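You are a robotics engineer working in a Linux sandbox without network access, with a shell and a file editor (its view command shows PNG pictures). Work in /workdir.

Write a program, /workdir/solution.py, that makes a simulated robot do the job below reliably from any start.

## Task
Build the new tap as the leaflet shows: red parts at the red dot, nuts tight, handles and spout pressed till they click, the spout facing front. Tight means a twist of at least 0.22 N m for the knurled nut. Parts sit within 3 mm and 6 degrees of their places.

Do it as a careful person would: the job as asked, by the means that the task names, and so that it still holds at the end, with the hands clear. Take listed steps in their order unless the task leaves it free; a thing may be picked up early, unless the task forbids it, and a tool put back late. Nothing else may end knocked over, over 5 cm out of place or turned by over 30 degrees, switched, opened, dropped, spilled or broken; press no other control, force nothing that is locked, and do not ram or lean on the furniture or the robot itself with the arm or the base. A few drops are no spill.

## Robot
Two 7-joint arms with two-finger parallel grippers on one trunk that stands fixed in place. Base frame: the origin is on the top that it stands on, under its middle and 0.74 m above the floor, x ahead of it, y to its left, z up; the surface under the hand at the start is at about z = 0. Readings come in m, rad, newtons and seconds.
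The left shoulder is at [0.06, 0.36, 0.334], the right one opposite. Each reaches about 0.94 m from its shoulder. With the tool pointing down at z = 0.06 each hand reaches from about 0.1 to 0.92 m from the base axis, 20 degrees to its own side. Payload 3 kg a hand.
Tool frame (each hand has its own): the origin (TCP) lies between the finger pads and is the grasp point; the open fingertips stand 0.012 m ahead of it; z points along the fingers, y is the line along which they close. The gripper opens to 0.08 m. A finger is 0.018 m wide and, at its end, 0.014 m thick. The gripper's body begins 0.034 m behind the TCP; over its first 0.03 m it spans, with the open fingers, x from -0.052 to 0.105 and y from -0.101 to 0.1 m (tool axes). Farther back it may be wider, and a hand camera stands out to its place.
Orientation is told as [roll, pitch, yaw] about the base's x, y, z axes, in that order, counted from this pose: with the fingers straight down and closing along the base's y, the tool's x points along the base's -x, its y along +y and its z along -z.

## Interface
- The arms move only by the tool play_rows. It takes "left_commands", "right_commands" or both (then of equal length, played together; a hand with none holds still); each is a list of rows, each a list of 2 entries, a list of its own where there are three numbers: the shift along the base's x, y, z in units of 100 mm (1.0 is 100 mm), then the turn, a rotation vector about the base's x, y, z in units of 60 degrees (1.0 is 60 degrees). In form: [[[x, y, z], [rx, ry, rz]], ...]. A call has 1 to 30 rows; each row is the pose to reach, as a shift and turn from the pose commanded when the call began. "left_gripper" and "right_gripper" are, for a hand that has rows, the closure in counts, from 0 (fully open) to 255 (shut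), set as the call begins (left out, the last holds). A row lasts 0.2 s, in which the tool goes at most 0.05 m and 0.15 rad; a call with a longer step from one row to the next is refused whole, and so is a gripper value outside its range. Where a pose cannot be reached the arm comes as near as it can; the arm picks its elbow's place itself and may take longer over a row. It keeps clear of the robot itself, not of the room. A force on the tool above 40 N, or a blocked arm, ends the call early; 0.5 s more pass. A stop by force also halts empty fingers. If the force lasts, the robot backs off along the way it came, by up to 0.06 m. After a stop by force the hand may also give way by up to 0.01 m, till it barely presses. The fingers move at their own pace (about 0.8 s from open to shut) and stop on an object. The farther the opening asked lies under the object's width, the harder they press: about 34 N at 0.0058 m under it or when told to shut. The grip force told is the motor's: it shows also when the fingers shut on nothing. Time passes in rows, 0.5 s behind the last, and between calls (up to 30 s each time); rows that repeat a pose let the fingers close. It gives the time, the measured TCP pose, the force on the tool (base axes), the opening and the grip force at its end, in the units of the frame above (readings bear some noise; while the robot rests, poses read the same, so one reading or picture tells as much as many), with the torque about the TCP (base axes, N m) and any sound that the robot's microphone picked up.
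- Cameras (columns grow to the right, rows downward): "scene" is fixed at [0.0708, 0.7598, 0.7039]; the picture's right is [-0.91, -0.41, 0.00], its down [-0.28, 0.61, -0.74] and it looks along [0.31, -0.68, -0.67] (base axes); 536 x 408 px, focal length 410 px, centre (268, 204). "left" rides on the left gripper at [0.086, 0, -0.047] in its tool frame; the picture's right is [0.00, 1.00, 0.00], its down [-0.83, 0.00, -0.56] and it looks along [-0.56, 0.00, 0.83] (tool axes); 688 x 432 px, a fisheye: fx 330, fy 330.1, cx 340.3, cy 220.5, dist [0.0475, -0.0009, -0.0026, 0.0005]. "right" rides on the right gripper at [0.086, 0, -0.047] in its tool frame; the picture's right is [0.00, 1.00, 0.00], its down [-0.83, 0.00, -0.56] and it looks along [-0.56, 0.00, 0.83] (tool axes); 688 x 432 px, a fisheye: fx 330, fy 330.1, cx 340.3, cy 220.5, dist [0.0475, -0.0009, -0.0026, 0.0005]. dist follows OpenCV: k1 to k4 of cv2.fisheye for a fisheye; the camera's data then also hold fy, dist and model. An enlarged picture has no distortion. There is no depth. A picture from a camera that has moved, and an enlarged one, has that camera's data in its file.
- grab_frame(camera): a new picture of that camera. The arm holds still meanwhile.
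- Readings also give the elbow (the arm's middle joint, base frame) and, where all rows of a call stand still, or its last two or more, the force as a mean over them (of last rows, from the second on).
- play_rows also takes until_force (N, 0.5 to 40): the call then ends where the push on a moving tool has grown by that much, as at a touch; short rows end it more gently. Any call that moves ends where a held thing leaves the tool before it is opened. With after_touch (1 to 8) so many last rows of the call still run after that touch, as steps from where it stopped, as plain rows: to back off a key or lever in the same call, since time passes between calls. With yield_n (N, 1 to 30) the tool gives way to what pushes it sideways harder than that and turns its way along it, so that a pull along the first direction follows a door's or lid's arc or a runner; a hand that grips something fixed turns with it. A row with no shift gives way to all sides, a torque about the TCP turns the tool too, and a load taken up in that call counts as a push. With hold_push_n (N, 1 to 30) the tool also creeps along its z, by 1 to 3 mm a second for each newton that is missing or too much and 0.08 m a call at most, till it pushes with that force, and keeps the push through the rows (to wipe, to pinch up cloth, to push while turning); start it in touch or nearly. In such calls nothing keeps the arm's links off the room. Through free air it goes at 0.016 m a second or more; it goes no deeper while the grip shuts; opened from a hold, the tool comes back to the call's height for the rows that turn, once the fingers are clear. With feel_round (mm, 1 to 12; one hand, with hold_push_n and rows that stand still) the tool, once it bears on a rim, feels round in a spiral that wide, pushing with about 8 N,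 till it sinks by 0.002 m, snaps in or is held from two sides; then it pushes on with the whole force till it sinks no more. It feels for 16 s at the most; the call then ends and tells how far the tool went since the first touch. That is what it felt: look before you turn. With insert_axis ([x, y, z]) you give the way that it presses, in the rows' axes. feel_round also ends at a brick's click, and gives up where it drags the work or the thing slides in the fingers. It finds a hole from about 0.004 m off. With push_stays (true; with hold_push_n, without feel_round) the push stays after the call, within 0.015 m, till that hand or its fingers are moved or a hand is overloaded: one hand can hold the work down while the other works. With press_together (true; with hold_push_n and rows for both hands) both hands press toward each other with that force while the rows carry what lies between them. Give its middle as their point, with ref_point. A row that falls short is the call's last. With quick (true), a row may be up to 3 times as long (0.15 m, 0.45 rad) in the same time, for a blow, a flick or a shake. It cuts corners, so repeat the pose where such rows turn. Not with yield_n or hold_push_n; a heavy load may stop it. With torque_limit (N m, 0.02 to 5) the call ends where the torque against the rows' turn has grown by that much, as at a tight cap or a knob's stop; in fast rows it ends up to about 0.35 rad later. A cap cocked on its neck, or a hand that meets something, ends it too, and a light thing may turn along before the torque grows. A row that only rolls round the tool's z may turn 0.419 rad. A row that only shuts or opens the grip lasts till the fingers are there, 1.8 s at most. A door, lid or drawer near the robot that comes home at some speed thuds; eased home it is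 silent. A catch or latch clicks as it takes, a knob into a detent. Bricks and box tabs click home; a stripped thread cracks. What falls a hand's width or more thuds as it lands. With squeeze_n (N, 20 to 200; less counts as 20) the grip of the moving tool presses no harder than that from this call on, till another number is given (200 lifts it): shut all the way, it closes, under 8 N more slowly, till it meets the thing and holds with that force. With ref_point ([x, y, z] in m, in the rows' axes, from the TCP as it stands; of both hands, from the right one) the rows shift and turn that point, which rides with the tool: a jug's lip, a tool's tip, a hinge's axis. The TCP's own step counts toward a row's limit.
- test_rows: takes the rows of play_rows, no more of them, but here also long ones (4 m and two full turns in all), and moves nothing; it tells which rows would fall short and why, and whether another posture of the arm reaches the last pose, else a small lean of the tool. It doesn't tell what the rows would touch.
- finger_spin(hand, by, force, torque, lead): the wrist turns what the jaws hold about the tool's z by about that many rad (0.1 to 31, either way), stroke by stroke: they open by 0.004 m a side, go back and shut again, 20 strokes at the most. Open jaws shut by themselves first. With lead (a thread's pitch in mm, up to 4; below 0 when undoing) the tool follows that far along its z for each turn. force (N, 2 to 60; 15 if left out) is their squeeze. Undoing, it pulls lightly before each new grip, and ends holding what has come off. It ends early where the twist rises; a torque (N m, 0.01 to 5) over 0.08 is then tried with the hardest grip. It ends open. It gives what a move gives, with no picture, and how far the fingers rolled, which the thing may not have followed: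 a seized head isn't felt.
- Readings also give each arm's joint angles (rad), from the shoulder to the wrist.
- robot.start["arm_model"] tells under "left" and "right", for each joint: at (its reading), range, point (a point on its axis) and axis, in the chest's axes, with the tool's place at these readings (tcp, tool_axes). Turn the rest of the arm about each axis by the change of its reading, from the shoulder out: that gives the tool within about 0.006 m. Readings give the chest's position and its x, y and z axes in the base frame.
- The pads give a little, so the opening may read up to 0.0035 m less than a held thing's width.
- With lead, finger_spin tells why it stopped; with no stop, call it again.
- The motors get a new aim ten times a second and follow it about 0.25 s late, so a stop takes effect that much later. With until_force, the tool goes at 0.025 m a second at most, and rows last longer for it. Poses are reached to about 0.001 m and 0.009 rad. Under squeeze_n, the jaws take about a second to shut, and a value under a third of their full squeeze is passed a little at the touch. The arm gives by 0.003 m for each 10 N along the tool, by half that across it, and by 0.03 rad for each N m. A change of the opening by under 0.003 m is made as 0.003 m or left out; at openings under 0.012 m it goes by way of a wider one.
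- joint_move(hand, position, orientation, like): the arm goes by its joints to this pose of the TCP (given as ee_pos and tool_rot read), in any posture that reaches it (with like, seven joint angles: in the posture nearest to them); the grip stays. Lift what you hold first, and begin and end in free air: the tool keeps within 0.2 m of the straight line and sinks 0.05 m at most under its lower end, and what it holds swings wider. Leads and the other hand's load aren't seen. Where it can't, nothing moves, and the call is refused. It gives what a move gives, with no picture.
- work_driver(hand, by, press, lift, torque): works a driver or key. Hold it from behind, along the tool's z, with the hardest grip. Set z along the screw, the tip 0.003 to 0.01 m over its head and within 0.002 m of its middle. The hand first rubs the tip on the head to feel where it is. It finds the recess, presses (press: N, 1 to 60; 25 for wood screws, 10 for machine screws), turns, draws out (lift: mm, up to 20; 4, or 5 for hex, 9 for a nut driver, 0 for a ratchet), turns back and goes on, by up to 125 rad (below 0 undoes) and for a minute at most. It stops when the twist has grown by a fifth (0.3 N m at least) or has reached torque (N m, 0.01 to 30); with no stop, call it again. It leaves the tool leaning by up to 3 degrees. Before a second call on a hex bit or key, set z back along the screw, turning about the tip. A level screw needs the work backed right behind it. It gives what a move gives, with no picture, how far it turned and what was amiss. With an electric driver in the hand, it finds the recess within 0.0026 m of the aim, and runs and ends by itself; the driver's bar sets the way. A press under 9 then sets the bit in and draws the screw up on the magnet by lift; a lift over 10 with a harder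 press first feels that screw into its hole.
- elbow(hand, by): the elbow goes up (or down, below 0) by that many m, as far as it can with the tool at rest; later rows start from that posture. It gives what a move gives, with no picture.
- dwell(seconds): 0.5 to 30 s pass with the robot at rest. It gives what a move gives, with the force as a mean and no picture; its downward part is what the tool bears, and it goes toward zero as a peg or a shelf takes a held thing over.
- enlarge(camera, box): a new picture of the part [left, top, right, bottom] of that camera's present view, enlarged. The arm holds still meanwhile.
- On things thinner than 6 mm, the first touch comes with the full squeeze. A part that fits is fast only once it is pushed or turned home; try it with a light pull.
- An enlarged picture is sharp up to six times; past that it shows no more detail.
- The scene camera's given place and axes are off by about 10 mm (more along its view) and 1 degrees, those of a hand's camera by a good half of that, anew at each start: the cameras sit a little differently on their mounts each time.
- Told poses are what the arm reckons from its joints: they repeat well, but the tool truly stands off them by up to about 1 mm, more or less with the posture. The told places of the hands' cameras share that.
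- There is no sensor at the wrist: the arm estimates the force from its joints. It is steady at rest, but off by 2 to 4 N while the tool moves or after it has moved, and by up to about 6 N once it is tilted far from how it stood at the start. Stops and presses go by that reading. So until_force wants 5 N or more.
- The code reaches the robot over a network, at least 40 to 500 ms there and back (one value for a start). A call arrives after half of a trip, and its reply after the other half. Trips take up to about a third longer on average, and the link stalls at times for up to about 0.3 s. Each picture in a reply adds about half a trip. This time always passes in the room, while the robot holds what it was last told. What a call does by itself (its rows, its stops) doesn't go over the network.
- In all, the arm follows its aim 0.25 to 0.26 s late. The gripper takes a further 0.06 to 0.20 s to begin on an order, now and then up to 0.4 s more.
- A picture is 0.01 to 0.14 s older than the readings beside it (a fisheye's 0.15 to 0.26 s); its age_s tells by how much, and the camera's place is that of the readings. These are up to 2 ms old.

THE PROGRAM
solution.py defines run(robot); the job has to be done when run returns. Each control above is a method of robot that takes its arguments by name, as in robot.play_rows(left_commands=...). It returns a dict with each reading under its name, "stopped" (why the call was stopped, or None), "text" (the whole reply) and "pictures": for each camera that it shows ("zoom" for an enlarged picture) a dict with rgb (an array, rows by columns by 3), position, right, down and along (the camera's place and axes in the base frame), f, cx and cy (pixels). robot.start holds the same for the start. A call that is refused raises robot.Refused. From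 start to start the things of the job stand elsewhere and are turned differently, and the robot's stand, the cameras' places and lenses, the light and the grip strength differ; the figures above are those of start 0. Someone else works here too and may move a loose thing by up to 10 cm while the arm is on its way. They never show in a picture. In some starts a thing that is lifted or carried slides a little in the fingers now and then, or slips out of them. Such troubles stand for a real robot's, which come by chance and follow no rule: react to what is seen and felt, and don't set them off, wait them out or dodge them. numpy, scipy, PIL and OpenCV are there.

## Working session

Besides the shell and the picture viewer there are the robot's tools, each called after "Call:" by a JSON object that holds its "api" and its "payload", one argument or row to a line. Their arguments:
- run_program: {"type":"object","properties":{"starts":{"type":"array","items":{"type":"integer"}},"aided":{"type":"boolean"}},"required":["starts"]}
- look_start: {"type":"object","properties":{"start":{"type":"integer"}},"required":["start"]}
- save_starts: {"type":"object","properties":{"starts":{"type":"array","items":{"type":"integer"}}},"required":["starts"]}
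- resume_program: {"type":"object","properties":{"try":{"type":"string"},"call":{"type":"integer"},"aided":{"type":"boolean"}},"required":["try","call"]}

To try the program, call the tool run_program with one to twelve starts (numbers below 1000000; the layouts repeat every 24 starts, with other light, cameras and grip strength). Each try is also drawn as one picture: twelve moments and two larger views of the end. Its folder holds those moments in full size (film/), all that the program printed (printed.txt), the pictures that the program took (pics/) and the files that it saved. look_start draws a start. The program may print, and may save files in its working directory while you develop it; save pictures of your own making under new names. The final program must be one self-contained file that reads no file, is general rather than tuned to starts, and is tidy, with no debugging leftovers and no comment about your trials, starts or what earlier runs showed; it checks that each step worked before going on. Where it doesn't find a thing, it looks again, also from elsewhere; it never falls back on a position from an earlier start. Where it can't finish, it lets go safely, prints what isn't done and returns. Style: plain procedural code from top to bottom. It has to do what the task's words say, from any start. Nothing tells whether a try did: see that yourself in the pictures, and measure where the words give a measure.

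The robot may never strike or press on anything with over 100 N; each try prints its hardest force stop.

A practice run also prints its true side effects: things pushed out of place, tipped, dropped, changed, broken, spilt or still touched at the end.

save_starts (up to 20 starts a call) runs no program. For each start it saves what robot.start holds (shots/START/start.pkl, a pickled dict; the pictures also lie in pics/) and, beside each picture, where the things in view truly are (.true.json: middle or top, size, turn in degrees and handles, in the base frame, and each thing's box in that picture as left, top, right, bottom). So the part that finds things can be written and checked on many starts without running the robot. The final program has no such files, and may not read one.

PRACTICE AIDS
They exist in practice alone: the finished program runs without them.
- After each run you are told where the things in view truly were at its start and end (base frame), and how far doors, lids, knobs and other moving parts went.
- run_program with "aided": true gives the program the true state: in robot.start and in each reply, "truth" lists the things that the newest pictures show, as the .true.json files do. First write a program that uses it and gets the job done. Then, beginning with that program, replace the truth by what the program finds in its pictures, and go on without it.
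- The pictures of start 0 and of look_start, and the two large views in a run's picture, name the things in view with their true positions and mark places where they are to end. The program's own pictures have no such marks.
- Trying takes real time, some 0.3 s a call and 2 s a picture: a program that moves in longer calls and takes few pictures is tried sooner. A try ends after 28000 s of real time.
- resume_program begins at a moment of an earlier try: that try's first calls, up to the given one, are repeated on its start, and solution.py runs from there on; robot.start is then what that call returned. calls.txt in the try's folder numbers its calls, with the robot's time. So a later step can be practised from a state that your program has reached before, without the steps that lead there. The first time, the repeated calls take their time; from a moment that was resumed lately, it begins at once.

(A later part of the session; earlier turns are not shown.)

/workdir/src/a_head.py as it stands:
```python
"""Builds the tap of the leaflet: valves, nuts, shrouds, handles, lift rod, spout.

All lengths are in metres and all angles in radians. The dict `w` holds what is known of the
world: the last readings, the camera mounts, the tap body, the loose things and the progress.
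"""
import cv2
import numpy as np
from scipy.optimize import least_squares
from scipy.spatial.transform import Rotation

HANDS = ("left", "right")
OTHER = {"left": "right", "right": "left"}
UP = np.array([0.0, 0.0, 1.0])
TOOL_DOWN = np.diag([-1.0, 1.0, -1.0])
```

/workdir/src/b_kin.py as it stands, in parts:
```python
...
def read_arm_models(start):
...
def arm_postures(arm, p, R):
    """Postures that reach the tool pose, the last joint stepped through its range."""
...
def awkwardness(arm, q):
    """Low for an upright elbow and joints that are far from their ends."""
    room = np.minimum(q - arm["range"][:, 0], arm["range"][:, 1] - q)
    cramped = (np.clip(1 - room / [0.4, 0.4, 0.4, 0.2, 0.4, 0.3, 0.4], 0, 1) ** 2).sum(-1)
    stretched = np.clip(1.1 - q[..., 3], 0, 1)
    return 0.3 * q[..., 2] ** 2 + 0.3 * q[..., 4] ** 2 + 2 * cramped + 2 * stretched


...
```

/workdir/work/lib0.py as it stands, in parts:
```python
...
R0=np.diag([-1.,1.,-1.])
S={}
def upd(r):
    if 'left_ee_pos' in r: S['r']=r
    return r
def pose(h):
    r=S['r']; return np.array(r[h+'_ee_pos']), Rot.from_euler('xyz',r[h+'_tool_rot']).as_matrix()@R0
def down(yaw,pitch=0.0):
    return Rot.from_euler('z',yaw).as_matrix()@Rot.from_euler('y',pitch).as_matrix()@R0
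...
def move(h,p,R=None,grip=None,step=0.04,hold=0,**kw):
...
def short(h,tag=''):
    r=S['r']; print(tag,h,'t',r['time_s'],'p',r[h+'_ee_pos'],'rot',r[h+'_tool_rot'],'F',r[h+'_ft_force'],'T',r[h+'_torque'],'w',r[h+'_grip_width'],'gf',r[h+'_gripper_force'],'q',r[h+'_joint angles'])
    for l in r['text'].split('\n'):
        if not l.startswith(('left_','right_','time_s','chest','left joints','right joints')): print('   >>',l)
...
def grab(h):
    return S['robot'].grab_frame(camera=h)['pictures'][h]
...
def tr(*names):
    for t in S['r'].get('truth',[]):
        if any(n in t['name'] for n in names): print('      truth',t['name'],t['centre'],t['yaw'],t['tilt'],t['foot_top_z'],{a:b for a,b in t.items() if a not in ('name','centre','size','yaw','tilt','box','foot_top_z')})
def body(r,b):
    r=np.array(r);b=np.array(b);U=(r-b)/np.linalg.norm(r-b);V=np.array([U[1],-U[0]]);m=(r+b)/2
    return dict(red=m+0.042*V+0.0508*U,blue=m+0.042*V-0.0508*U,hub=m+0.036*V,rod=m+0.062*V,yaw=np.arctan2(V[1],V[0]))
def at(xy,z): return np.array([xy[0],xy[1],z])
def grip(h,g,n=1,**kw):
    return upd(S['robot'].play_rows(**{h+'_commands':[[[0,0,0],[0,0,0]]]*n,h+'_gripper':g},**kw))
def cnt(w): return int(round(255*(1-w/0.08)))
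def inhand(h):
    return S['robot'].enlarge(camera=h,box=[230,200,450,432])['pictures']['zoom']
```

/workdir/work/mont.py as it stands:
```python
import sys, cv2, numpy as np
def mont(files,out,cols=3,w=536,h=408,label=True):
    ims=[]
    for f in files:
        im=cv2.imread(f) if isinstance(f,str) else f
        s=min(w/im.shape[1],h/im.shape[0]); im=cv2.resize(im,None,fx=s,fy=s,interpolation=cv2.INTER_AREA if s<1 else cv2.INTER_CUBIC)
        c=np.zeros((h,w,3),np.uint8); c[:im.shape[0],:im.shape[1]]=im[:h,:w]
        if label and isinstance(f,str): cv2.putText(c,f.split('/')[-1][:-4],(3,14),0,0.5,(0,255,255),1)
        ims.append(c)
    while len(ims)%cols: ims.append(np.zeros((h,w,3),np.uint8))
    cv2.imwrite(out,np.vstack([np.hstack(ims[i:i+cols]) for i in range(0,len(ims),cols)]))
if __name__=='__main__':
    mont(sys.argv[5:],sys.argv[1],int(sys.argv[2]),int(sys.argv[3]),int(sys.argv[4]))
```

View /workdir/start0/pics/000_scene.png

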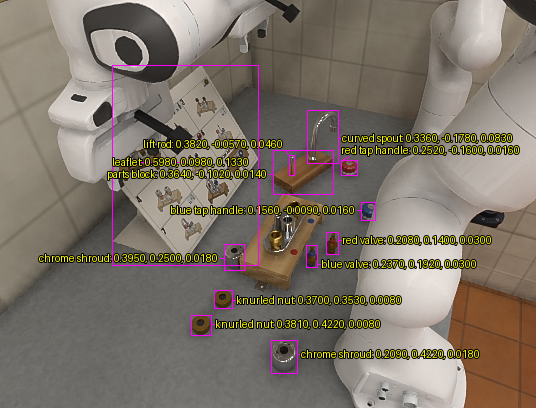

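```bash
cd /workdir && cat solution.py && ls shots/3 shots/3/pics && python3 -c "
import json
print(json.dumps(json.load(open('shots/3/pics/000_scene.true.json')))[:3000])"
```

```text
import numpy as np, cv2, pickle, time
from scipy.spatial.transform import Rotation as Rot
np.set_printoptions(precision=4,suppress=True,linewidth=200)
R0=np.diag([-1.,1.,-1.])
S={}
def upd(r):
    if 'left_ee_pos' in r: S['r']=r
    return r
def pose(h):
    r=S['r']; return np.array(r[h+'_ee_pos']), Rot.from_euler('xyz',r[h+'_tool_rot']).as_matrix()@R0
def down(yaw,pitch=0.0):
    return Rot.from_euler('z',yaw).as_matrix()@Rot.from_euler('y',pitch).as_matrix()@R0
def mkrows(h,p,R,step=0.04,astep=0.13):
    p0,Rc=pose(h); d=np.array(p)-p0; w=Rot.from_matrix(R@Rc.T).as_rotvec()
    n=int(max(1,np.ceil(np.linalg.norm(d)/step),np.ceil(np.linalg.norm(w)/astep)))
    return [[list(d*10*i/n),list(w*3/np.pi*i/n)] for i in range(1,n+1)]
def move(h,p,R=None,grip=None,step=0.04,hold=0,**kw):
    if R is None: R=pose(h)[1]
    while True:
        rows=mkrows(h,p,R,step)
        last=len(rows)+hold<=30
        rows=(rows+[rows[-1]]*hold) if last else rows[:25]
        a={h+'_commands':rows}
        if grip is not None: a[h+'_gripper']=grip
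        r=upd(S['robot'].play_rows(**a,**kw))
        if last or r['stopped']: break
    if r['stopped']: print('STOP',r['stopped'])
    return r
def short(h,tag=''):
    r=S['r']; print(tag,h,'t',r['time_s'],'p',r[h+'_ee_pos'],'rot',r[h+'_tool_rot'],'F',r[h+'_ft_force'],'T',r[h+'_torque'],'w',r[h+'_grip_width'],'gf',r[h+'_gripper_force'],'q',r[h+'_joint angles'])
    for l in r['text'].split('\n'):
        if not l.startswith(('left_','right_','time_s','chest','left joints','right joints')): print('   >>',l)
def project(pic,P):
    P=np.atleast_2d(P)-pic['position']
    x,y,z=P@pic['right'],P@pic['down'],P@pic['along']
    if pic.get('model')=='fisheye':
        r=np.hypot(x,y)+1e-12; t=np.arctan2(r,z); k=pic['dist']
        td=t*(1+k[0]*t**2+k[1]*t**4+k[2]*t**6+k[3]*t**8)
        return np.stack([pic['cx']+pic['f']*td*x/r,pic['cy']+pic['fy']*td*y/r],1)
    return np.stack([pic['cx']+pic['f']*x/z,pic['cy']+pic['f']*y/z],1)
def grab(h):
    return S['robot'].grab_frame(camera=h)['pictures'][h]
def zoom(h,pic,P,half):
    u,v=project(pic,P)[0]
    box=[int(max(0,u-half*1.59)),int(max(0,v-half)),int(min(688,u+half*1.59)),int(min(432,v+half))]
    return S['robot'].enlarge(camera=h,box=box)['pictures']['zoom']
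def truth(name,k=0):
    return [np.array(t['centre']) for t in S['robot'].start['truth'] if t['name']==name][k]
def aim(h,P,dist,yaw,pitch,lift=0.0):
    # put the camera dist from P looking at it
    R=down(yaw,pitch); along=R@np.array([-0.5621,0,0.8271]); c=np.array(P)-dist*along+[0,0,lift]
    return c-R@np.array([0.086,0,-0.047]),R
def tr(*names):
    for t in S['r'].get('truth',[]):
        if any(n in t['name'] for n in names): print('      truth',t['name'],t['centre'],t['yaw'],t['tilt'],t['foot_top_z'],{a:b for a,b in t.items() if a not in ('name','centre','size','yaw','tilt','box','foot_top_z')})
def body(r,b):
    r=np.array(r);b=np.array(b);U=(r-b)/np.linalg.norm(r-b);V=np.array([U[1],-U[0]]);m=(r+b)/2
    return dict(red=m+0.042*V+0.0508*U,blue=m+0.042*V-0.0508*U,hub=m+0.036*V,rod=m+0.062*V,yaw=np.arctan2(V[1],V[0]))
def at(xy,z): return np.array([xy[0],xy[1],z])
def grip(h,g,n=1,**kw):
    return upd(S['robot'].play_rows(**{h+'_commands':[[[0,0,0],[0,0,0]]]*n,h+'_gripper':g},**kw))
def cnt(w): return int(round(255*(1-w/0.08)))
def inhand(h):
    return S['robot'].enlarge(camera=h,box=[230,200,450,432])['pictures']['zoom']
def run(robot):
    S['robot']=robot; upd(robot.start)
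    data=[]
    def keep(tag,h,pic):
        o='right' if h=='left' else 'left'
        p,R=pose(h); data.append(dict(tag=tag,h=h,p=p,R=R,o=pose(o),pic=pic,q=S['r'][o+'_joint angles']))
    move('right',[0.42,-0.22,0.25],down(0)); short('right')
    move('left',[0.42,0.3,0.33],down(0))
    move('left',[0.42,0.18,0.33],down(-1.57,-0.95)); short('left'); keep('hand',"left",grab('left')); keep('handz','left',robot.enlarge(camera='left',box=[170,50,510,390])['pictures']['zoom'])
    move('right',[0.42,-0.22,0.25],down(1.57),hold=1); keep('handz','left',robot.enlarge(camera='left',box=[170,50,510,390])['pictures']['zoom'])
    move('right',[0.45,-0.4,0.35],down(0))
    move('left',[0.55,0.4,0.2],down(-1.57,-0.8)); short('left'); keep('leaf',"left",grab('left'))
    move('left',[0.45,0.3,0.35],down(-1.57))
    move('left',[0.35,0.15,0.3],down(-2.8,-0.5)); short('left'); keep('pole',"left",grab('left'))
    move('left',[0.3,0.0,0.25],down(-1.57))
    move('left',[0.15,0.12,0.25],down(-1.57,0.0)); short('left'); keep('pole',"left",grab('left'))
    move('left',[0.4,0.2,0.35],down(0))
    t=time.time()
    r=robot.test_rows(left_commands=[[[-2,2,0],[0,0,0]],[[-2,2,-3],[0,0,0]]]); print(r, time.time()-t)
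    r=robot.test_rows(left_commands=[[[0,0,-1],[0,0,0]]]); print(r)
    for like in ([0.4,-0.4,0,2.5,0,1.0,0.4],[1.2,-0.6,-0.8,2.5,-0.5,1.0,0.4],[0.4,-0.4,0,2.5,0,1.0,0.4]):
        try:
            upd(robot.joint_move(hand='left',position=[0.4,0.2,0.35],orientation=[0,0,0],like=like)); short('left')
        except robot.Refused as e: print('refused',e)
    try:
        upd(robot.joint_move(hand='left',position=[0.4,0.2,0.35],orientation=[0,0,-3.0],like=[0.4,-0.4,0,2.5,0,1.0,-2.6])); short('left')
        upd(robot.joint_move(hand='left',position=[0.35,0.36,0.75],orientation=[0,0,0],like=[0,-0.4,0,1.5,0,2.0,0])); short('left')
        upd(robot.joint_move(hand='left',position=[0.1,0.36,0.2],orientation=[0,0,0])); short('left')
    except robot.Refused as e: print('refused',e)
    pickle.dump(data,open('data.pkl','wb'))
shots/3:
pics
start.pkl

shots/3/pics:
000_left.json
000_left.png
000_left.true.json
000_right.json
000_right.png
000_right.true.json
000_scene.json
000_scene.png
000_scene.true.json
{"time_s": 0.0, "things": [{"name": "red valve", "centre": [0.437, 0.126, 0.03], "size": [0.025, 0.025, 0.06], "yaw": -113.0, "tilt": 0, "foot_top_z": [0.0, 0.06], "box": [208, 163, 217, 176]}, {"name": "chrome shroud", "centre": [0.274, 0.328, 0.018], "size": [0.045, 0.045, 0.036], "yaw": 62.0, "tilt": 0, "foot_top_z": [0.0, 0.036], "box": [118, 206, 139, 226]}, {"name": "blue valve", "centre": [0.159, 0.149, 0.03], "size": [0.025, 0.025, 0.06], "yaw": 154.0, "tilt": 0, "foot_top_z": [0.0, 0.06], "box": [179, 260, 189, 270]}, {"name": "chrome shroud", "centre": [0.162, -0.01, 0.018], "size": [0.045, 0.045, 0.036], "yaw": -4.0, "tilt": 0, "foot_top_z": [0.0, 0.036], "box": [236, 264, 254, 283]}, {"name": "lift rod", "centre": [0.417, -0.192, 0.046], "size": [0.014, 0.014, 0.08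], "yaw": -114.0, "tilt": 3, "foot_top_z": [0.006, 0.087], "box": [323, 180, 330, 192]}, {"name": "knurled nut", "centre": [0.358, 0.165, 0.008], "size": [0.036, 0.036, 0.015], "yaw": -121.0, "tilt": 0, "foot_top_z": [0.0, 0.015], "box": [187, 189, 201, 203]}, {"name": "red tap handle", "centre": [0.248, -0.345, 0.016], "size": [0.043, 0.043, 0.031], "yaw": -55.0, "tilt": 0, "foot_top_z": [0.0, 0.031], "box": [367, 249, 385, 267]}, {"name": "knurled nut", "centre": [0.37, 0.34, 0.008], "size": [0.036, 0.036, 0.015], "yaw": -79.0, "tilt": 0, "foot_top_z": [0.0, 0.015], "box": [127, 177, 141, 191]}, {"name": "blue tap handle", "centre": [0.181, -0.151, 0.016], "size": [0.043, 0.043, 0.031], "yaw": 148.0, "tilt": 0, "foot_top_z": [0.0, 0.031], "box": [291, 264, 308, 282]}, {"name": "curved spout", "centre": [0.363, -0.31, 0.083], "size": [0.028, 0.11, 0.159], "yaw": -24.0, "tilt": 4, "foot_top_z": [0.0, 0.166], "box": [346, 190, 394, 219]}, {"name": "leaflet", "centre": [0.617, -0.006, 0.133], "size": [0.42, 0.193, 0.265], "yaw": -87.0, "tilt": 0, "foot_top_z": [0.0, 0.265], "box": [186, 43, 355, 159]}, {"name": "parts block", "centre": [0.396, -0.236, 0.014], "size": [0.17, 0.07, 0.028], "yaw": -114.0, "tilt": 0, "foot_top_z": [0.0, 0.028], "box": [306, 175, 373, 228]}]}
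```

```bash
cd /workdir && cat runs/012_start3/calls.txt | tail -30; ls runs/011_start3 runs/012_start3; cat runs/011_start3/calls.txt | wc -l; tail -5 runs/011_start3/calls.txt
```

```text
1 2.0 s play_rows
2 5.1 s play_rows
3 9.4 s play_rows
4 9.7 s grab_frame
5 10.0 s enlarge
6 13.6 s play_rows
7 13.8 s enlarge
8 17.3 s play_rows
9 19.8 s play_rows
10 20.0 s grab_frame
11 22.4 s play_rows
12 25.4 s play_rows
13 25.6 s grab_frame
14 28.6 s play_rows
15 31.2 s play_rows
16 31.4 s grab_frame
17 34.8 s play_rows
18 35.0 s test_rows
19 35.2 s test_rows
20 37.3 s joint_move
21 39.3 s joint_move
22 41.2 s joint_move
23 46.2 s joint_move
24 50.5 s joint_move
runs/011_start3:
calls.txt
film
film.png
pics
printed.txt
solution.py

runs/012_start3:
calls.txt
data.pkl
film
film.png
pics
printed.txt
solution.py
128
124 227.3 s enlarge
125 228.7 s play_rows
126 228.9 s enlarge
127 230.3 s play_rows
128 231.7 s play_rows
```

```bash
cd /workdir && tail -n +62 runs/011_start3/solution.py; echo ------; tail -n +62 runs/009_start3/solution.py; cat runs/011_start3/printed.txt | tail -40 | cut -c1-250
```

```text
def cnt(w): return int(round(255*(1-w/0.08)))
def inhand(h):
    return S['robot'].enlarge(camera=h,box=[230,200,450,432])['pictures']['zoom']
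def run(robot):
    S['robot']=robot; upd(robot.start)
    B=body([0.2453,0.0351],[0.2499,-0.0666]); h='left'; y0=B['yaw']-np.pi/2
    grip(h,cnt(0.06)); move(h,at(B['red'],0.18),down(y0))
    v=[0.162,-0.01]
    move(h,at(v,0.18),down(y0),grip=cnt(0.07)); grab(h); move(h,at(v,0.033),down(y0),hold=1); short(h,'pre')
    grip(h,255); short(h,'grip'); tr('shroud')
    move(h,at(v,0.17),down(y0)); move(h,at(B['red'],0.17),down(y0),hold=1); short(h,'over'); inhand(h); tr('shroud')
    move(h,at(B['red'],0.09),down(y0),step=0.003,until_force=6); short(h,'in'); tr('shroud')
    grip(h,cnt(0.06)); move(h,at(B['red'],0.22),down(y0));  tr('shroud')
    move(h,[0.25,-0.15,0.25],down(y0)); grab(h)
    move('right',[0.45,-0.6,0.35],down(0)); short('right')
    v=[0.248,-0.345]
    move(h,at(v,0.2),down(y0),grip=cnt(0.065)); grab(h); move(h,at(v,0.022),down(y0),hold=1); short(h,'pre')
    grip(h,255); short(h,'grip'); tr('red tap')
    move(h,at(v,0.2),down(y0)); move(h,at(B['red'],0.2),down(y0)); move(h,at(B['red'],0.155),down(y0),hold=1); short(h,'over'); inhand(h); tr('red tap')
    move(h,at(B['red'],0.12),down(y0),step=0.002,until_force=6); short(h,'in'); tr('red tap')
    move(h,pose(h)[0]-[0,0,0.02],down(y0),step=0.001,until_force=30); short(h,'press'); tr('red tap'); inhand(h)
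    move(h,pose(h)[0]+[0,0,0.003],down(y0),step=0.001,until_force=8); short(h,'pull'); tr('red tap')
    grip(h,cnt(0.06)); move(h,at(B['red'],0.22),down(y0));  tr('red tap')
    move(h,[0.4,0.35,0.3],down(y0))
    h='right'; a=np.radians(-114); e=np.array([np.cos(a),np.sin(a)]); n=np.array([-e[1],e[0]]); c=np.array([0.396,-0.236])
    v=c-0.047*e+0.001*n; y=a+np.pi/2
    move(h,at(v,0.28),down(y),grip=cnt(0.035)); grab(h); move(h,at(v,0.15),down(y),hold=1); inhand(h); move(h,at(v,0.081),down(y),hold=1); short(h,'pre'); tr('rod','spout')
    grip(h,255); short(h,'grip'); tr('rod')
    move(h,at(v,0.23),down(y)); tr('rod','spout'); y=B['yaw']+np.pi/2
    move(h,at(B['rod'],0.23),down(y)); move(h,at(B['rod'],0.172),down(y),hold=1); short(h,'over'); robot.enlarge(camera=h,box=[260,180,420,400]); tr('rod')
    move(h,at(B['rod'],0.11),down(y),step=0.003,until_force=5); short(h,'in'); tr('rod'); inhand(h)
    grip(h,cnt(0.025)); move(h,at(B['rod'],0.28),down(y));  tr('rod')
------
def cnt(w): return int(round(255*(1-w/0.08)))
def inhand(h):
    return S['robot'].enlarge(camera=h,box=[230,200,450,432])['pictures']['zoom']
def nut():
    t=[t for t in S['r']['truth'] if 'nut' in t['name'] and t['centre'][2]>0.05]
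    return [(a['yaw'],a['foot_top_z'],a['centre']) for a in t]
def st(tag):
    r=S['r']; print(tag,r['time_s'],r['left_ee_pos'],r['left_tool_rot'],'F',r['left_ft_force'],'Tz',r['left_torque'][2],r['left_grip_width'],r['left_gripper_force'],nut(),[l for l in r['text'].split('\n') if not l.startswith(('left','right','time_s','chest'))])
def turn(h,a,dz,n,**kw):
    rows=[[[0,0,dz*10*i/n],[0,0,a*3/np.pi*i/n]] for i in range(1,n+1)]
    return upd(S['robot'].play_rows(**{h+'_commands':rows},**kw))
def run(robot):
    S['robot']=robot; upd(robot.start)
    B=body([0.2453,0.0351],[0.2499,-0.0666]); h='left'
    y0=B['yaw']-np.pi/2; z=0.1015
    turn(h,-0.85,0,5,torque_limit=0.3); st('first')
    for k in range(20):
        grip(h,cnt(0.043))
        move(h,at(B['red'],z),down(y0+0.85)); 
        grip(h,255); st('gripped')
        r=turn(h,-1.7,-0.0004,10,torque_limit=0.3); st('turned'); z-=0.0003
        if r['stopped']: break
    for k in range(12):
        turn(h,-0.03,0,1); st('more')
in left t 175.8 p [0.2873, 0.037, 0.1071] rot [-0.004, 0.001, -1.529] F [-0.1, 1.3, 0.3] T [-0.08, -0.06, 0.3] w 0.0437 gf 32.1 q [0.248, 0.061, 0.686, 2.74, -0.101, 0.36, -0.499]
   >> stopped in row 23 (left hand): the force on the tool changed by as much as was asked; the commanded pose now lies on the row's line, as far along as the tool got
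      truth chrome shroud [0.274, 0.328, 0.018] 62.0 0 [0.0, 0.036] {}
      truth chrome shroud [0.287, 0.036, 0.091] -5.0 2 [0.073, 0.11] {}
      truth chrome shroud [0.274, 0.328, 0.018] 62.0 0 [0.0, 0.036] {}
      truth chrome shroud [0.288, 0.037, 0.082] -6.0 0 [0.064, 0.1] {}
 right t 183.0 p [0.4511, -0.5995, 0.3501] rot [0.0, -0.002, 0.0] F [1.6, 0.2, 0.2] T [-0.04, 0.15, -0.06] w 0.08 gf 0.1 q [-0.234, -0.295, -0.295, 2.33, -0.094, 1.096, -0.473]
pre left t 189.4 p [0.2489, -0.3452, 0.1188] rot [-0.003, 0.004, -1.529] F [0.1, 2.0, 1.4] T [-0.26, 0.08, 0.14] w 0.0647 gf 0.0 q [0.536, 1.414, 1.372, 1.319, -1.365, 1.422, 0.295]
   >> left hand out of reach, approached as far as the arm can: row 3 (row 3: the arm would meet the robot's body; short by 0.025 m and 0.0 rad)
grip left t 191.7 p [0.2476, -0.3454, 0.1187] rot [-0.003, 0.002, -1.529] F [0.6, 1.2, 1.4] T [-0.03, 0.15, 0.05] w 0.0 gf 24.0 q [0.538, 1.414, 1.372, 1.321, -1.363, 1.421, 0.297]
      truth red tap handle [0.248, -0.345, 0.016] -55.0 0 [0.0, 0.031] {}
over left t 197.1 p [0.2873, 0.0371, 0.1553] rot [-0.004, 0.003, -1.524] F [0.9, 1.4, 0.3] T [-0.08, 0.15, 0.18] w 0.0 gf 24.0 q [-0.75, 1.388, 1.641, 2.611, -1.414, 1.45, 0.333]
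      truth red tap handle [0.248, -0.345, 0.016] -55.0 0 [0.0, 0.031] {}
STOP stopped in row 11 (left hand): the force on the tool changed by as much as was asked; the commanded pose now lies on the row's line, as far along as the tool got
in left t 200.4 p [0.2872, 0.0362, 0.1366] rot [-0.004, 0.003, -1.524] F [-0.6, 1.3, 0.0] T [0.04, 0.04, 0.33] w 0.0 gf 23.6 q [-0.74, 1.382, 1.585, 2.609, -1.457, 1.419, 0.34]
   >> stopped in row 11 (left hand): the force on the tool changed by as much as was asked; the commanded pose now lies on the row's line, as far along as the tool got
      truth red tap handle [0.248, -0.345, 0.016] -55.0 0 [0.0, 0.031] {}
STOP stopped in row 13 (left hand): the force on the tool changed by as much as was asked; the commanded pose now lies on the row's line, as far along as the tool got
press left t 203.7 p [0.2873, 0.0362, 0.1366] rot [-0.002, 0.003, -1.522] F [-2.3, 0.5, 1.4] T [0.14, -0.19, 0.16] w 0.0 gf 24.3 q [-0.74, 1.374, 1.585, 2.611, -1.456, 1.412, 0.34]
   >> stopped in row 13 (left hand): the force on the tool changed by as much as was asked; the commanded pose now lies on the row's line, as far along as the tool got
      truth red tap handle [0.248, -0.345, 0.016] -55.0 0 [0.0, 0.031] {}
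pull left t 205.6 p [0.2873, 0.0362, 0.1398] rot [0.0, -0.005, -1.53] F [-1.7, 1.0, 0.2] T [0.01, -0.1, 0.1] w 0.0 gf 24.0 q [-0.747, 1.375, 1.593, 2.616, -1.454, 1.408, 0.333]
      truth red tap handle [0.248, -0.345, 0.016] -55.0 0 [0.0, 0.031] {}
      truth red tap handle [0.248, -0.345, 0.016] -55.0 0 [0.0, 0.031] {}
pre right t 218.5 p [0.4163, -0.1935, 0.0823] rot [-0.01, -0.002, -0.415] F [-0.2, 0.5, 3.1] T [-0.2, 0.04, -0.08] w 0.0347 gf 0.0 q [0.009, 0.141, 0.384, 2.731, -0.216, 0.291, 1.014]
      truth lift rod [0.412, -0.202, 0.046] -114.0 3 [0.006, 0.086] {}
      truth curved spout [0.358, -0.322, 0.082] -24.0 5 [-0.001, 0.166] {}
grip right t 220.3 p [0.415, -0.1946, 0.082] rot [-0.021, 0.004, -0.417] F [-0.9, -1.8, 2.2] T [-0.39, 0.17, -0.08] w 0.0131 gf 32.2 q [0.01, 0.141, 0.382, 2.73, -0.218, 0.305, 1.016]
      truth lift rod [0.414, -0.197, 0.046] -111.0 5 [0.005, 0.087] {}
      truth lift rod [0.395, -0.183, 0.204] -118.0 53 [0.174, 0.234] {}
      truth curved spout [0.505, -0.161, 0.125] 86.0 59 [0.036, 0.214] {}
STOP stopped in row 3 (right hand): the held thing left the tool; the commanded pose is now the measured one
over right t 227.1 p [0.3094, -0.0125, 0.1708] rot [-0.003, 0.005, 1.623] F [1.7, 1.2, 0.6] T [-0.03, 0.14, 0.04] w 0.0 gf 25.2 q [0.517, -0.072, 0.44, 2.63, 0.045, 0.579, -0.705]
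   >> stopped in row 3 (right hand): the held thing left the tool; the commanded pose is now the measured one
      truth lift rod [0.318, -0.013, 0.2] -11.0 96 [0.187, 0.213] {}
STOP stopped in row 3 (right hand): the force on the tool changed by as much as was asked; the commanded pose now lies on the row's line, as far along as the tool got
in right t 228.7 p [0.3103, -0.012, 0.1694] rot [-0.003, 0.005, 1.621] F [2.1, 1.0, 2.0] T [-0.05, 0.24, -0.04] w 0.0 gf 25.5 q [0.517, -0.066, 0.438, 2.628, 0.04, 0.576, -0.702]
   >> stopped in row 3 (right hand): the force on the tool changed by as much as was asked; the commanded pose now lies on the row's line, as far along as the tool got
      truth lift rod [0.318, -0.013, 0.2] -12.0 96 [0.187, 0.213] {}
      truth lift rod [0.327, -0.013, 0.286] 5.0 88 [0.276, 0.295] {}
```

```bash
cd /workdir && cat > work/lay.py <<'E'
import json,glob,numpy as np,cv2,sys
sys.path.insert(0,'work')
from mont import mont
L={}
for s in range(24):
    T=[]
    for f in glob.glob(f'shots/{s}/pics/*.true.json'):
        for t in json.load(open(f))['things']:
            if not any(t['name']==u['name'] and np.hypot(t['centre'][0]-u['centre'][0],t['centre'][1]-u['centre'][1])<0.005 for u in T): T.append(t)
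    L[s]=T
    print(s,len(T),sorted(t['name'] for t in T) if len(T)!=12 else '')
json.dump(L,open('work/layouts.json','w'))
ims=[]
for s,T in L.items():
    im=np.full((340,520,3),255,np.uint8)
    P=lambda x,y:(int(260-y*380),int(300-x*380))
    for y in (0.36,-0.36): cv2.rectangle(im,P(-0.094,y+0.095),P(0.132,y-0.095),(150,150,150),-1)
    cv2.circle(im,P(0,0),17,(0,0,0),-1)
    for t in T:
        c=t['centre'];n=t['name']
        col=(0,0,255) if 'red' in n else (255,0,0) if 'blue' in n else (0,160,200) if 'nut' in n else (100,100,100)
        if n in('leaflet','parts block','curved spout'):
            a=np.radians(t['yaw']);e=np.array([np.cos(a),np.sin(a)]);m=np.array([-e[1],e[0]])
            pts=[P(*(np.array(c[:2])+i*e*t['size'][0]/2+j*m*t['size'][1]/2)) for i,j in((1,1),(1,-1),(-1,-1),(-1,1))]
            cv2.polylines(im,[np.array(pts)],True,col,1)
        else: cv2.circle(im,P(*c[:2]),int(t['size'][0]/2*380),col,-1)
    cv2.putText(im,str(s),(5,25),0,0.8,(0,0,0),2); cv2.rectangle(im,(0,0),(519,339),(0,0,0),1)
    ims.append(im)
mont(ims,'work/m.png',4,480,314)
E
python3 work/lay.py
```

```text
0 12 
1 12 
2 12 
3 12 
4 12 
5 12 
6 12 
7 11 ['blue tap handle', 'blue valve', 'chrome shroud', 'curved spout', 'knurled nut', 'knurled nut', 'leaflet', 'lift rod', 'parts block', 'red tap handle', 'red valve']
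8 11 ['blue valve', 'chrome shroud', 'chrome shroud', 'curved spout', 'knurled nut', 'knurled nut', 'leaflet', 'lift rod', 'parts block', 'red tap handle', 'red valve']
9 12 
10 12 
11 11 ['blue tap handle', 'blue valve', 'chrome shroud', 'chrome shroud', 'curved spout', 'knurled nut', 'knurled nut', 'leaflet', 'lift rod', 'red tap handle', 'red valve']
12 12 
13 12 
14 12 
15 12 
16 12 
17 12 
18 12 
19 12 
20 12 
21 12 
22 11 ['blue tap handle', 'chrome shroud', 'chrome shroud', 'curved spout', 'knurled nut', 'knurled nut', 'leaflet', 'lift rod', 'parts block', 'red tap handle', 'red valve']
23 12 
```

View /workdir/work/m.png

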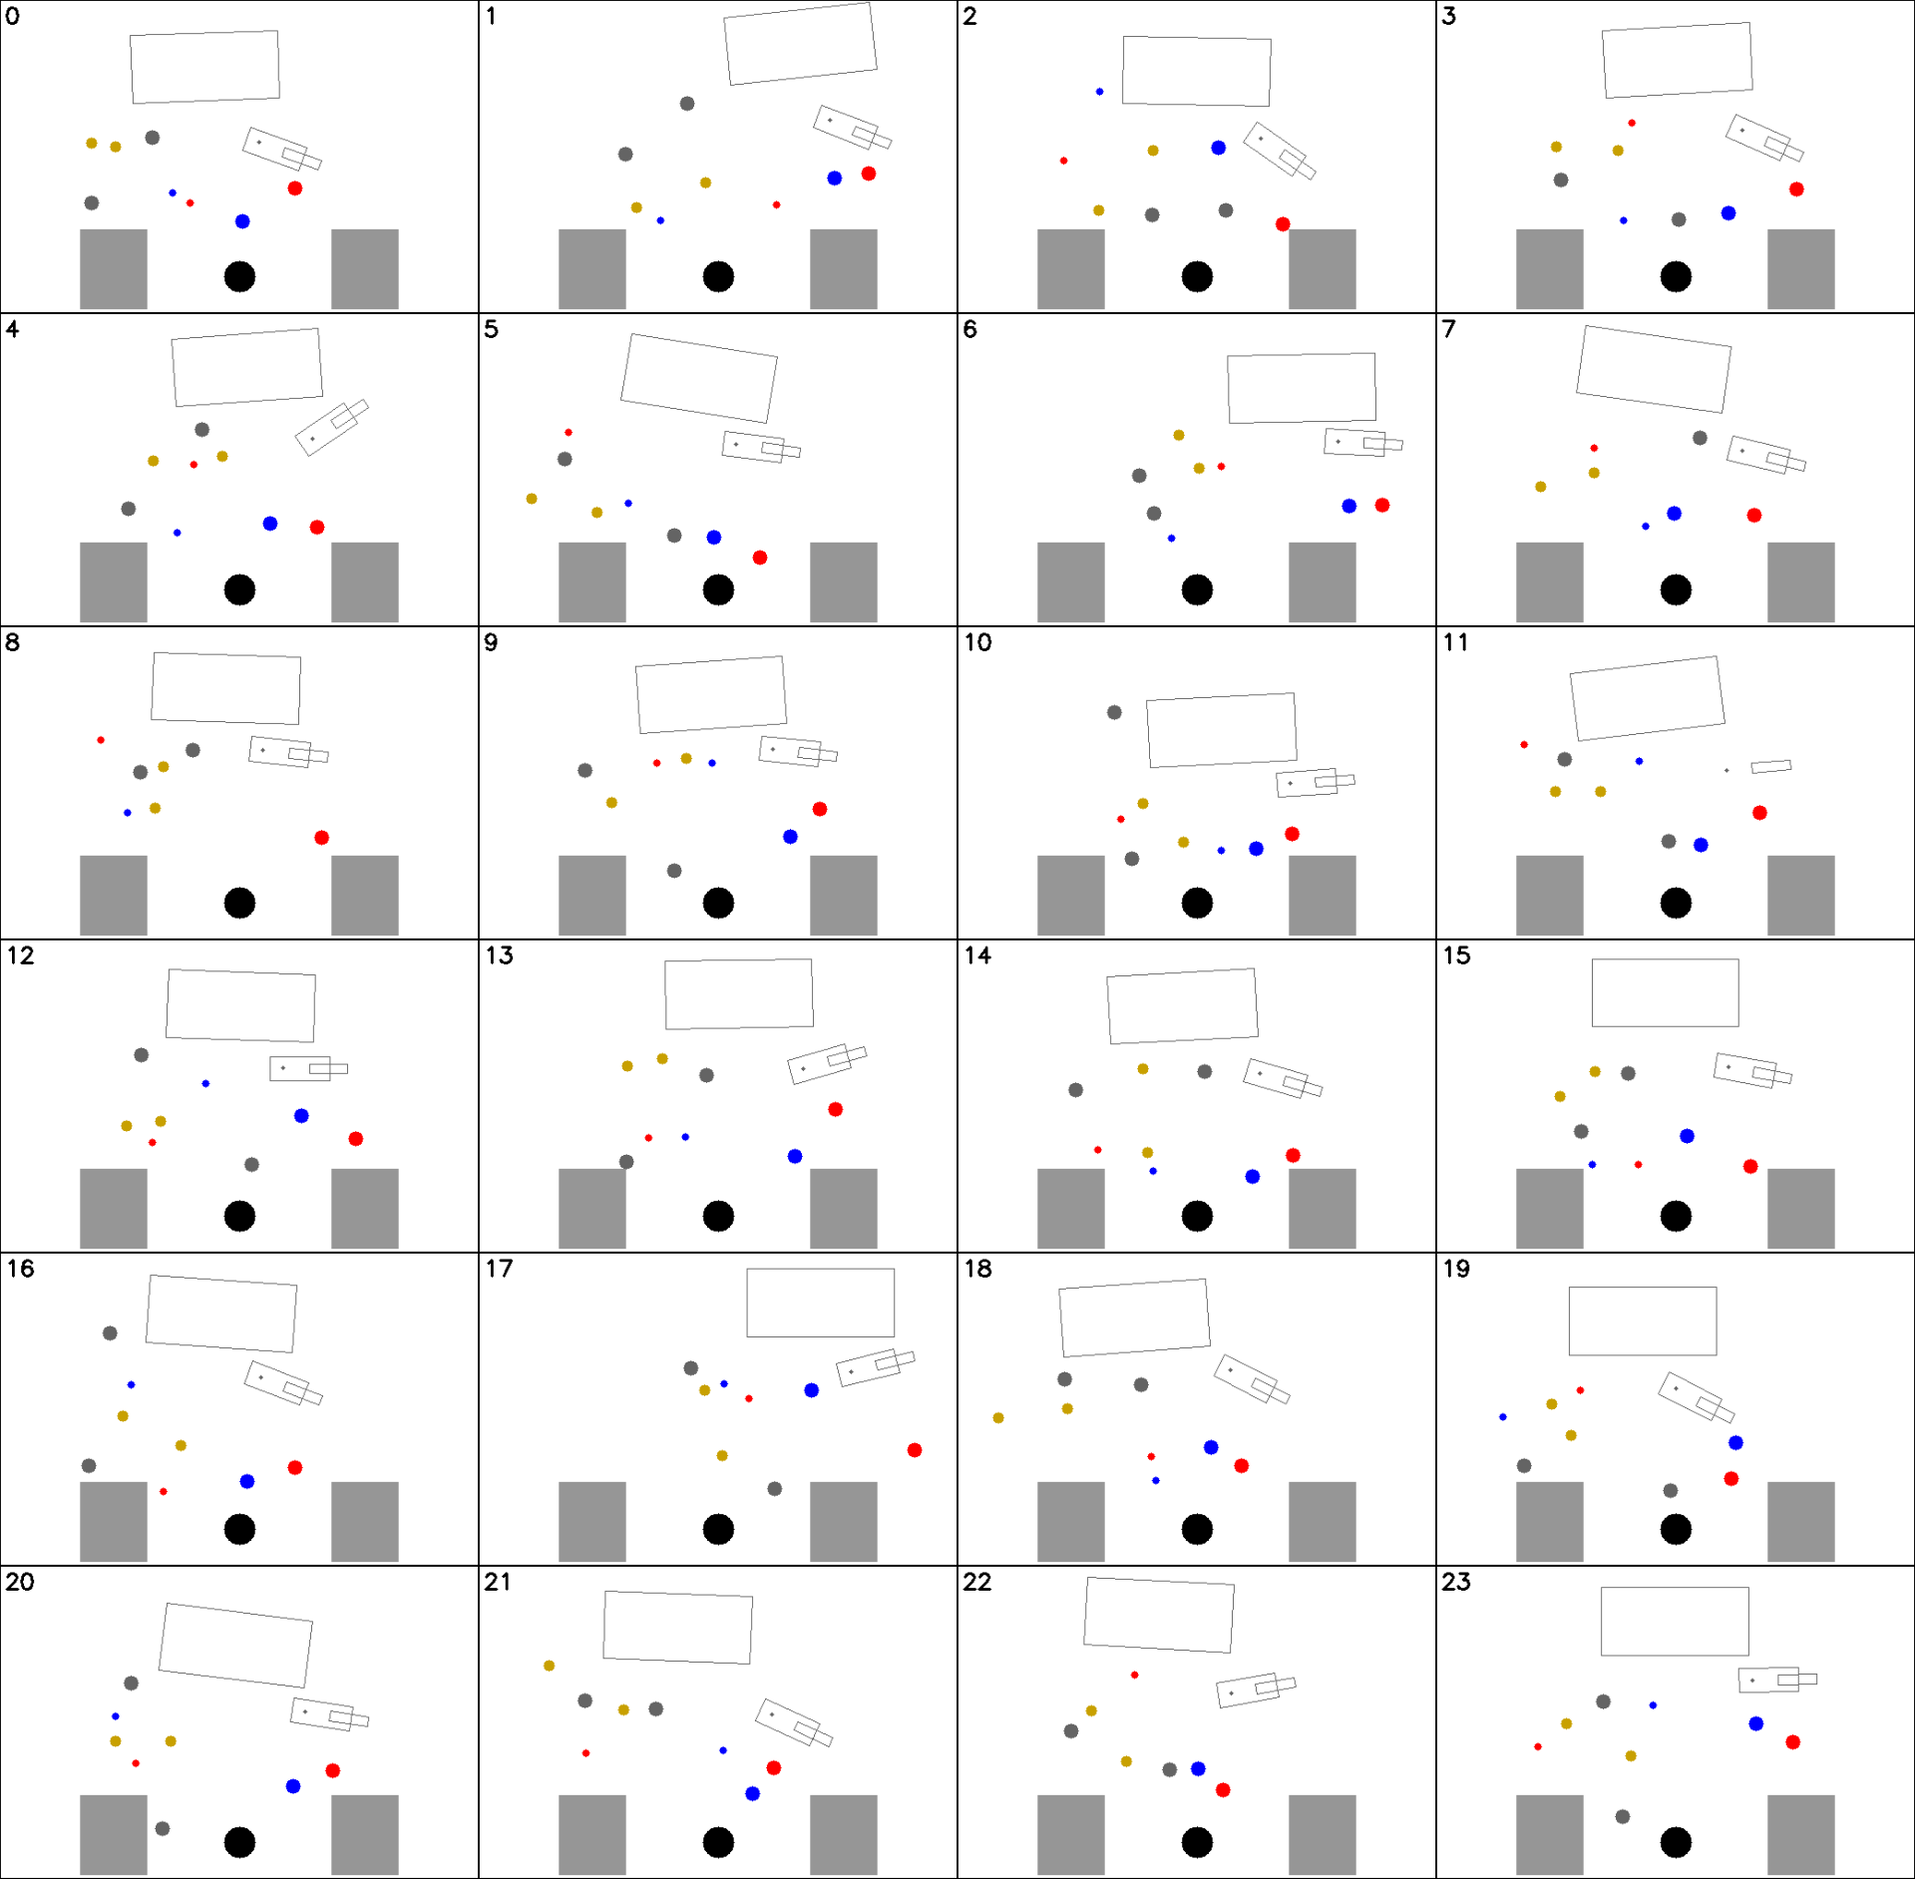

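```bash
cd /workdir && sed -n 88,108p runs/011_start3/calls.txt; cat > work/exp13.py <<'E'
def jm(h,p,R,like=None):
    arm=ARMS[h]; qs=arm_postures(arm,np.array(p,float),R)
    q0=np.array(S['r'][h+'_joint angles'])
    q=qs[np.argmin(awkwardness(arm,qs)+0.05*((qs-q0)**2).sum(1))]
    r=upd(S['robot'].joint_move(hand=h,position=[float(x) for x in p],orientation=[float(x) for x in Rot.from_matrix(R@R0.T).as_euler('xyz')],like=[float(x) for x in q]))
    if r['stopped']: print('STOP',r['stopped'])
def push(h,n,rows=10,**kw):
    return upd(S['robot'].play_rows(**{h+'_commands':[[[0,0,0],[0,0,0]]]*rows},hold_push_n=n,**kw))
def run(robot):
    global ARMS
    S['robot']=robot; upd(robot.start)
    ARMS={'left':dict(shoulder=np.array([0.06,0.36,0.334]),signs=np.array(SL),range=np.array(RG)),'right':dict(shoulder=np.array([0.06,-0.36,0.334]),signs=np.array(SR),range=np.array(RG))}
    B=body([0.2453,0.0351],[0.2499,-0.0666])
    jm('left',[0.35,0.36,0.5],down(0)); h='right'; y0=B['yaw']+np.pi/2
    v=[0.181,-0.151]
    jm(h,at(v,0.2),down(y0)); grip(h,cnt(0.065)); grab(h); move(h,at(v,0.022),down(y0),hold=1); short(h,'pre')
    grip(h,255); short(h,'grip'); tr('blue tap')
    move(h,at(v,0.2),down(y0)); jm(h,at(B['red'],0.2),down(y0)); move(h,at(B['red'],0.16),down(y0),hold=1); short(h,'over'); inhand(h); tr('blue tap')
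    move(h,at(B['red'],0.11),down(y0),step=0.002,until_force=6); short(h,'in'); tr('blue tap')
    push(h,10); short(h,'push10'); tr('blue tap')
    push(h,20); short(h,'push20'); tr('blue tap')
    push(h,28); short(h,'push28'); tr('blue tap'); inhand(h)
    move(h,pose(h)[0]+[0,0,0.004],down(y0),step=0.001,until_force=6); short(h,'pull'); tr('blue tap')
    grip(h,cnt(0.06)); move(h,at(B['red'],0.22),down(y0));  tr('blue tap'); inhand(h)
    a=np.radians(-114); e=np.array([np.cos(a),np.sin(a)]); n=np.array([-e[1],e[0]]); c=np.array([0.396,-0.236])
    v=c-0.047*e+0.001*n; y=a+np.pi
    jm(h,at(v,0.24),down(y)); grip(h,cnt(0.035)); grab(h); move(h,at(v,0.15),down(y),hold=1); inhand(h); move(h,at(v,0.083),down(y),hold=1); short(h,'pre'); tr('rod','spout','block')
    grip(h,255); short(h,'grip'); tr('rod','spout','block'); inhand(h)
    move(h,at(v,0.115),down(y),step=0.004,until_force=5); short(h,'lift'); tr('rod','spout','block'); inhand(h)
    move(h,at(v,0.23),down(y)); tr('rod','spout'); y=B['yaw']+np.pi/2
    jm(h,at(B['rod'],0.23),down(y)); move(h,at(B['rod'],0.175),down(y),hold=1); short(h,'over'); robot.enlarge(camera=h,box=[260,180,420,400]); tr('rod')
    move(h,at(B['rod'],0.11),down(y),step=0.003,until_force=5); short(h,'in'); tr('rod'); inhand(h)
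    grip(h,cnt(0.025)); move(h,at(B['rod'],0.28),down(y));  tr('rod'); grab(h)
    v=c+0.046*e; y=a+np.pi
    jm(h,at(v,0.26),down(y)); grip(h,cnt(0.045)); grab(h); move(h,at(v,0.129),down(y),step=0.01,until_force=6); short(h,'pre'); tr('spout','block'); grab(h)
    grip(h,255); short(h,'grip'); tr('spout','block')
    move(h,at(v+0.002*e,0.16),down(y),step=0.004,until_force=6); short(h,'lift'); tr('spout','block'); grab(h)
    move(h,at(v,0.27),down(y)); y=B['yaw']
    V=np.array([np.cos(y),np.sin(y)]); t=B['hub']-0.0055*V
    jm(h,at(t,0.27),down(y,-0.07)); move(h,at(t,0.22),down(y,-0.07),hold=1); short(h,'over'); tr('spout'); grab(h); robot.enlarge(camera=h,box=[240,140,440,400])
E
python3 - <<'E'
import pickle,sys,numpy as np
exec(open('/workdir/src/a_head.py').read()+open('/workdir/src/b_kin.py').read())
A=read_arm_models(pickle.load(open('/workdir/shots/3/start.pkl','rb')))
print(A)
open('/workdir/solution.py','w').write(open('/workdir/src/a_head.py').read()+open('/workdir/src/b_kin.py').read()+open('/workdir/work/lib0.py').read()+f"SL={A['left']['signs'].tolist()}\nSR={A['right']['signs'].tolist()}\nRG={A['left']['range'].tolist()}\n"+open('/workdir/work/exp13.py').read())
E
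```

```text
88 163.1 s grab_frame
89 165.1 s play_rows
90 166.9 s play_rows
91 168.4 s play_rows
92 170.2 s play_rows
93 170.4 s enlarge
94 175.8 s play_rows
95 177.0 s play_rows
96 178.3 s play_rows
97 180.0 s play_rows
98 180.2 s grab_frame
99 183.0 s play_rows
100 187.2 s play_rows
101 187.4 s grab_frame
102 189.4 s play_rows
103 191.7 s play_rows
104 193.0 s play_rows
105 195.7 s play_rows
106 197.1 s play_rows
107 197.3 s enlarge
108 200.4 s play_rows
{'left': {'shoulder': array([0.06 , 0.36 , 0.334]), 'signs': array([-1.,  1., -1.,  1., -1.,  1., -1.]), 'range': array([[-2.86234,  2.86234],
       [-1.72788,  1.72788],
       [-2.86234,  2.86234],
       [ 0.10472,  3.03687],
       [-2.86234,  2.86234],
       [-0.57596,  3.12414],
       [-3.64774,  2.07694]])}, 'right': {'shoulder': array([ 0.06 , -0.36 ,  0.334]), 'signs': array([1., 1., 1., 1., 1., 1., 1.]), 'range': array([[-2.86234,  2.86234],
       [-1.72788,  1.72788],
       [-2.86234,  2.86234],
       [ 0.10472,  3.03687],
       [-2.86234,  2.86234],
       [-0.57596,  3.12414],
       [-3.64774,  2.07694]])}}
```

```bash
cd /workdir && sed -i 's/v=c-0.047\*e+0.001\*n; y=a+np.pi$/v=c-0.047*e+0.001*n; y=a/; s/down(y,-0.07)/down(y,0.07)/g' solution.py && grep -n "y=a" solution.py | cut -c1-120
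```

```text
227:    v=c-0.047*e+0.001*n; y=a
235:    v=c+0.046*e; y=a+np.pi
```

Call:
{"api": "resume_program", "payload": {
  "try": "011_start3",
  "call": 96,
  "aided": true
}}

```text
start 3: the program crashed; ended at 181 s after 1 calls; force stops 0; side effects: none; picture: runs/013_start3/film.png
truly, at the start (base frame, m): red valve middle [0.437, 0.126, 0.03], turned -113.0 degrees; chrome shroud middle [0.274, 0.328, 0.018], turned 62.0 degrees; blue valve middle [0.159, 0.149, 0.03], turned 154.0 degrees; chrome shroud middle [0.162, -0.01, 0.018], turned -4.0 degrees; lift rod middle [0.417, -0.192, 0.046], turned -114.0 degrees; knurled nut middle [0.358, 0.165, 0.008], turned -121.0 degrees; red tap handle middle [0.248, -0.345, 0.016], turned -55.0 degrees; knurled nut middle [0.37, 0.34, 0.008], turned -79.0 degrees; blue tap handle middle [0.181, -0.151, 0.016], turned 148.0 degrees; curved spout middle [0.363, -0.31, 0.083], turned -24.0 degrees; leaflet middle [0.617, -0.006, 0.133], turned -87.0 degrees; parts block middle [0.396, -0.236, 0.014], turned -114.0 degrees
truly, at the end (base frame, m): red valve middle [0.288, 0.037, 0.094], turned -114.0 degrees; chrome shroud middle [0.274, 0.328, 0.018], turned 62.0 degrees; blue valve middle [0.159, 0.149, 0.03], turned 154.0 degrees; chrome shroud middle [0.288, 0.037, 0.082], turned -6.0 degrees; lift rod middle [0.417, -0.192, 0.046], turned -114.0 degrees; knurled nut middle [0.287, 0.037, 0.086], turned -124.0 degrees; red tap handle middle [0.248, -0.345, 0.016], turned -55.0 degrees; knurled nut middle [0.37, 0.34, 0.008], turned -79.0 degrees; blue tap handle middle [0.181, -0.151, 0.016], turned 148.0 degrees; curved spout middle [0.363, -0.31, 0.083], turned -24.0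 degrees; parts block middle [0.396, -0.236, 0.014], turned -114.0 degrees
Traceback (most recent call last):
  File "solution.py", line 217, in run
    jm(h,at(v,0.2),down(y0)); grip(h,cnt(0.065)); grab(h); move(h,at(v,0.022),down(y0),hold=1); short(h,'pre')
    ~~^^^^^^^^^^^^^^^^^^^^^^
  File "solution.py", line 205, in jm
    q=qs[np.argmin(awkwardness(arm,qs)+0.05*((qs-q0)**2).sum(1))]
         ~~~~~~~~~^^^^^^^^^^^^^^^^^^^^^^^^^^^^^^^^^^^^^^^^^^^^^^
ValueError: attempt to get argmin of an empty sequence
```

```bash
cd /workdir && python3 - <<'E'
s=open('solution.py').read()
s=s.replace("jm('left',[0.35,0.36,0.5],down(0)); h='right'; y0=B['yaw']+np.pi/2","move('left',at(B['red'],0.25)); jm('right',[0.35,-0.36,0.7],down(0)); h='left'; y0=B['yaw']-np.pi/2")
s=s.replace("    a=np.radians(-114); e=","    jm('left',[0.35,0.36,0.7],down(0)); h='right'\n    a=np.radians(-114); e=")
open('solution.py','w').write(s)
E
```

```text
(no output)
```

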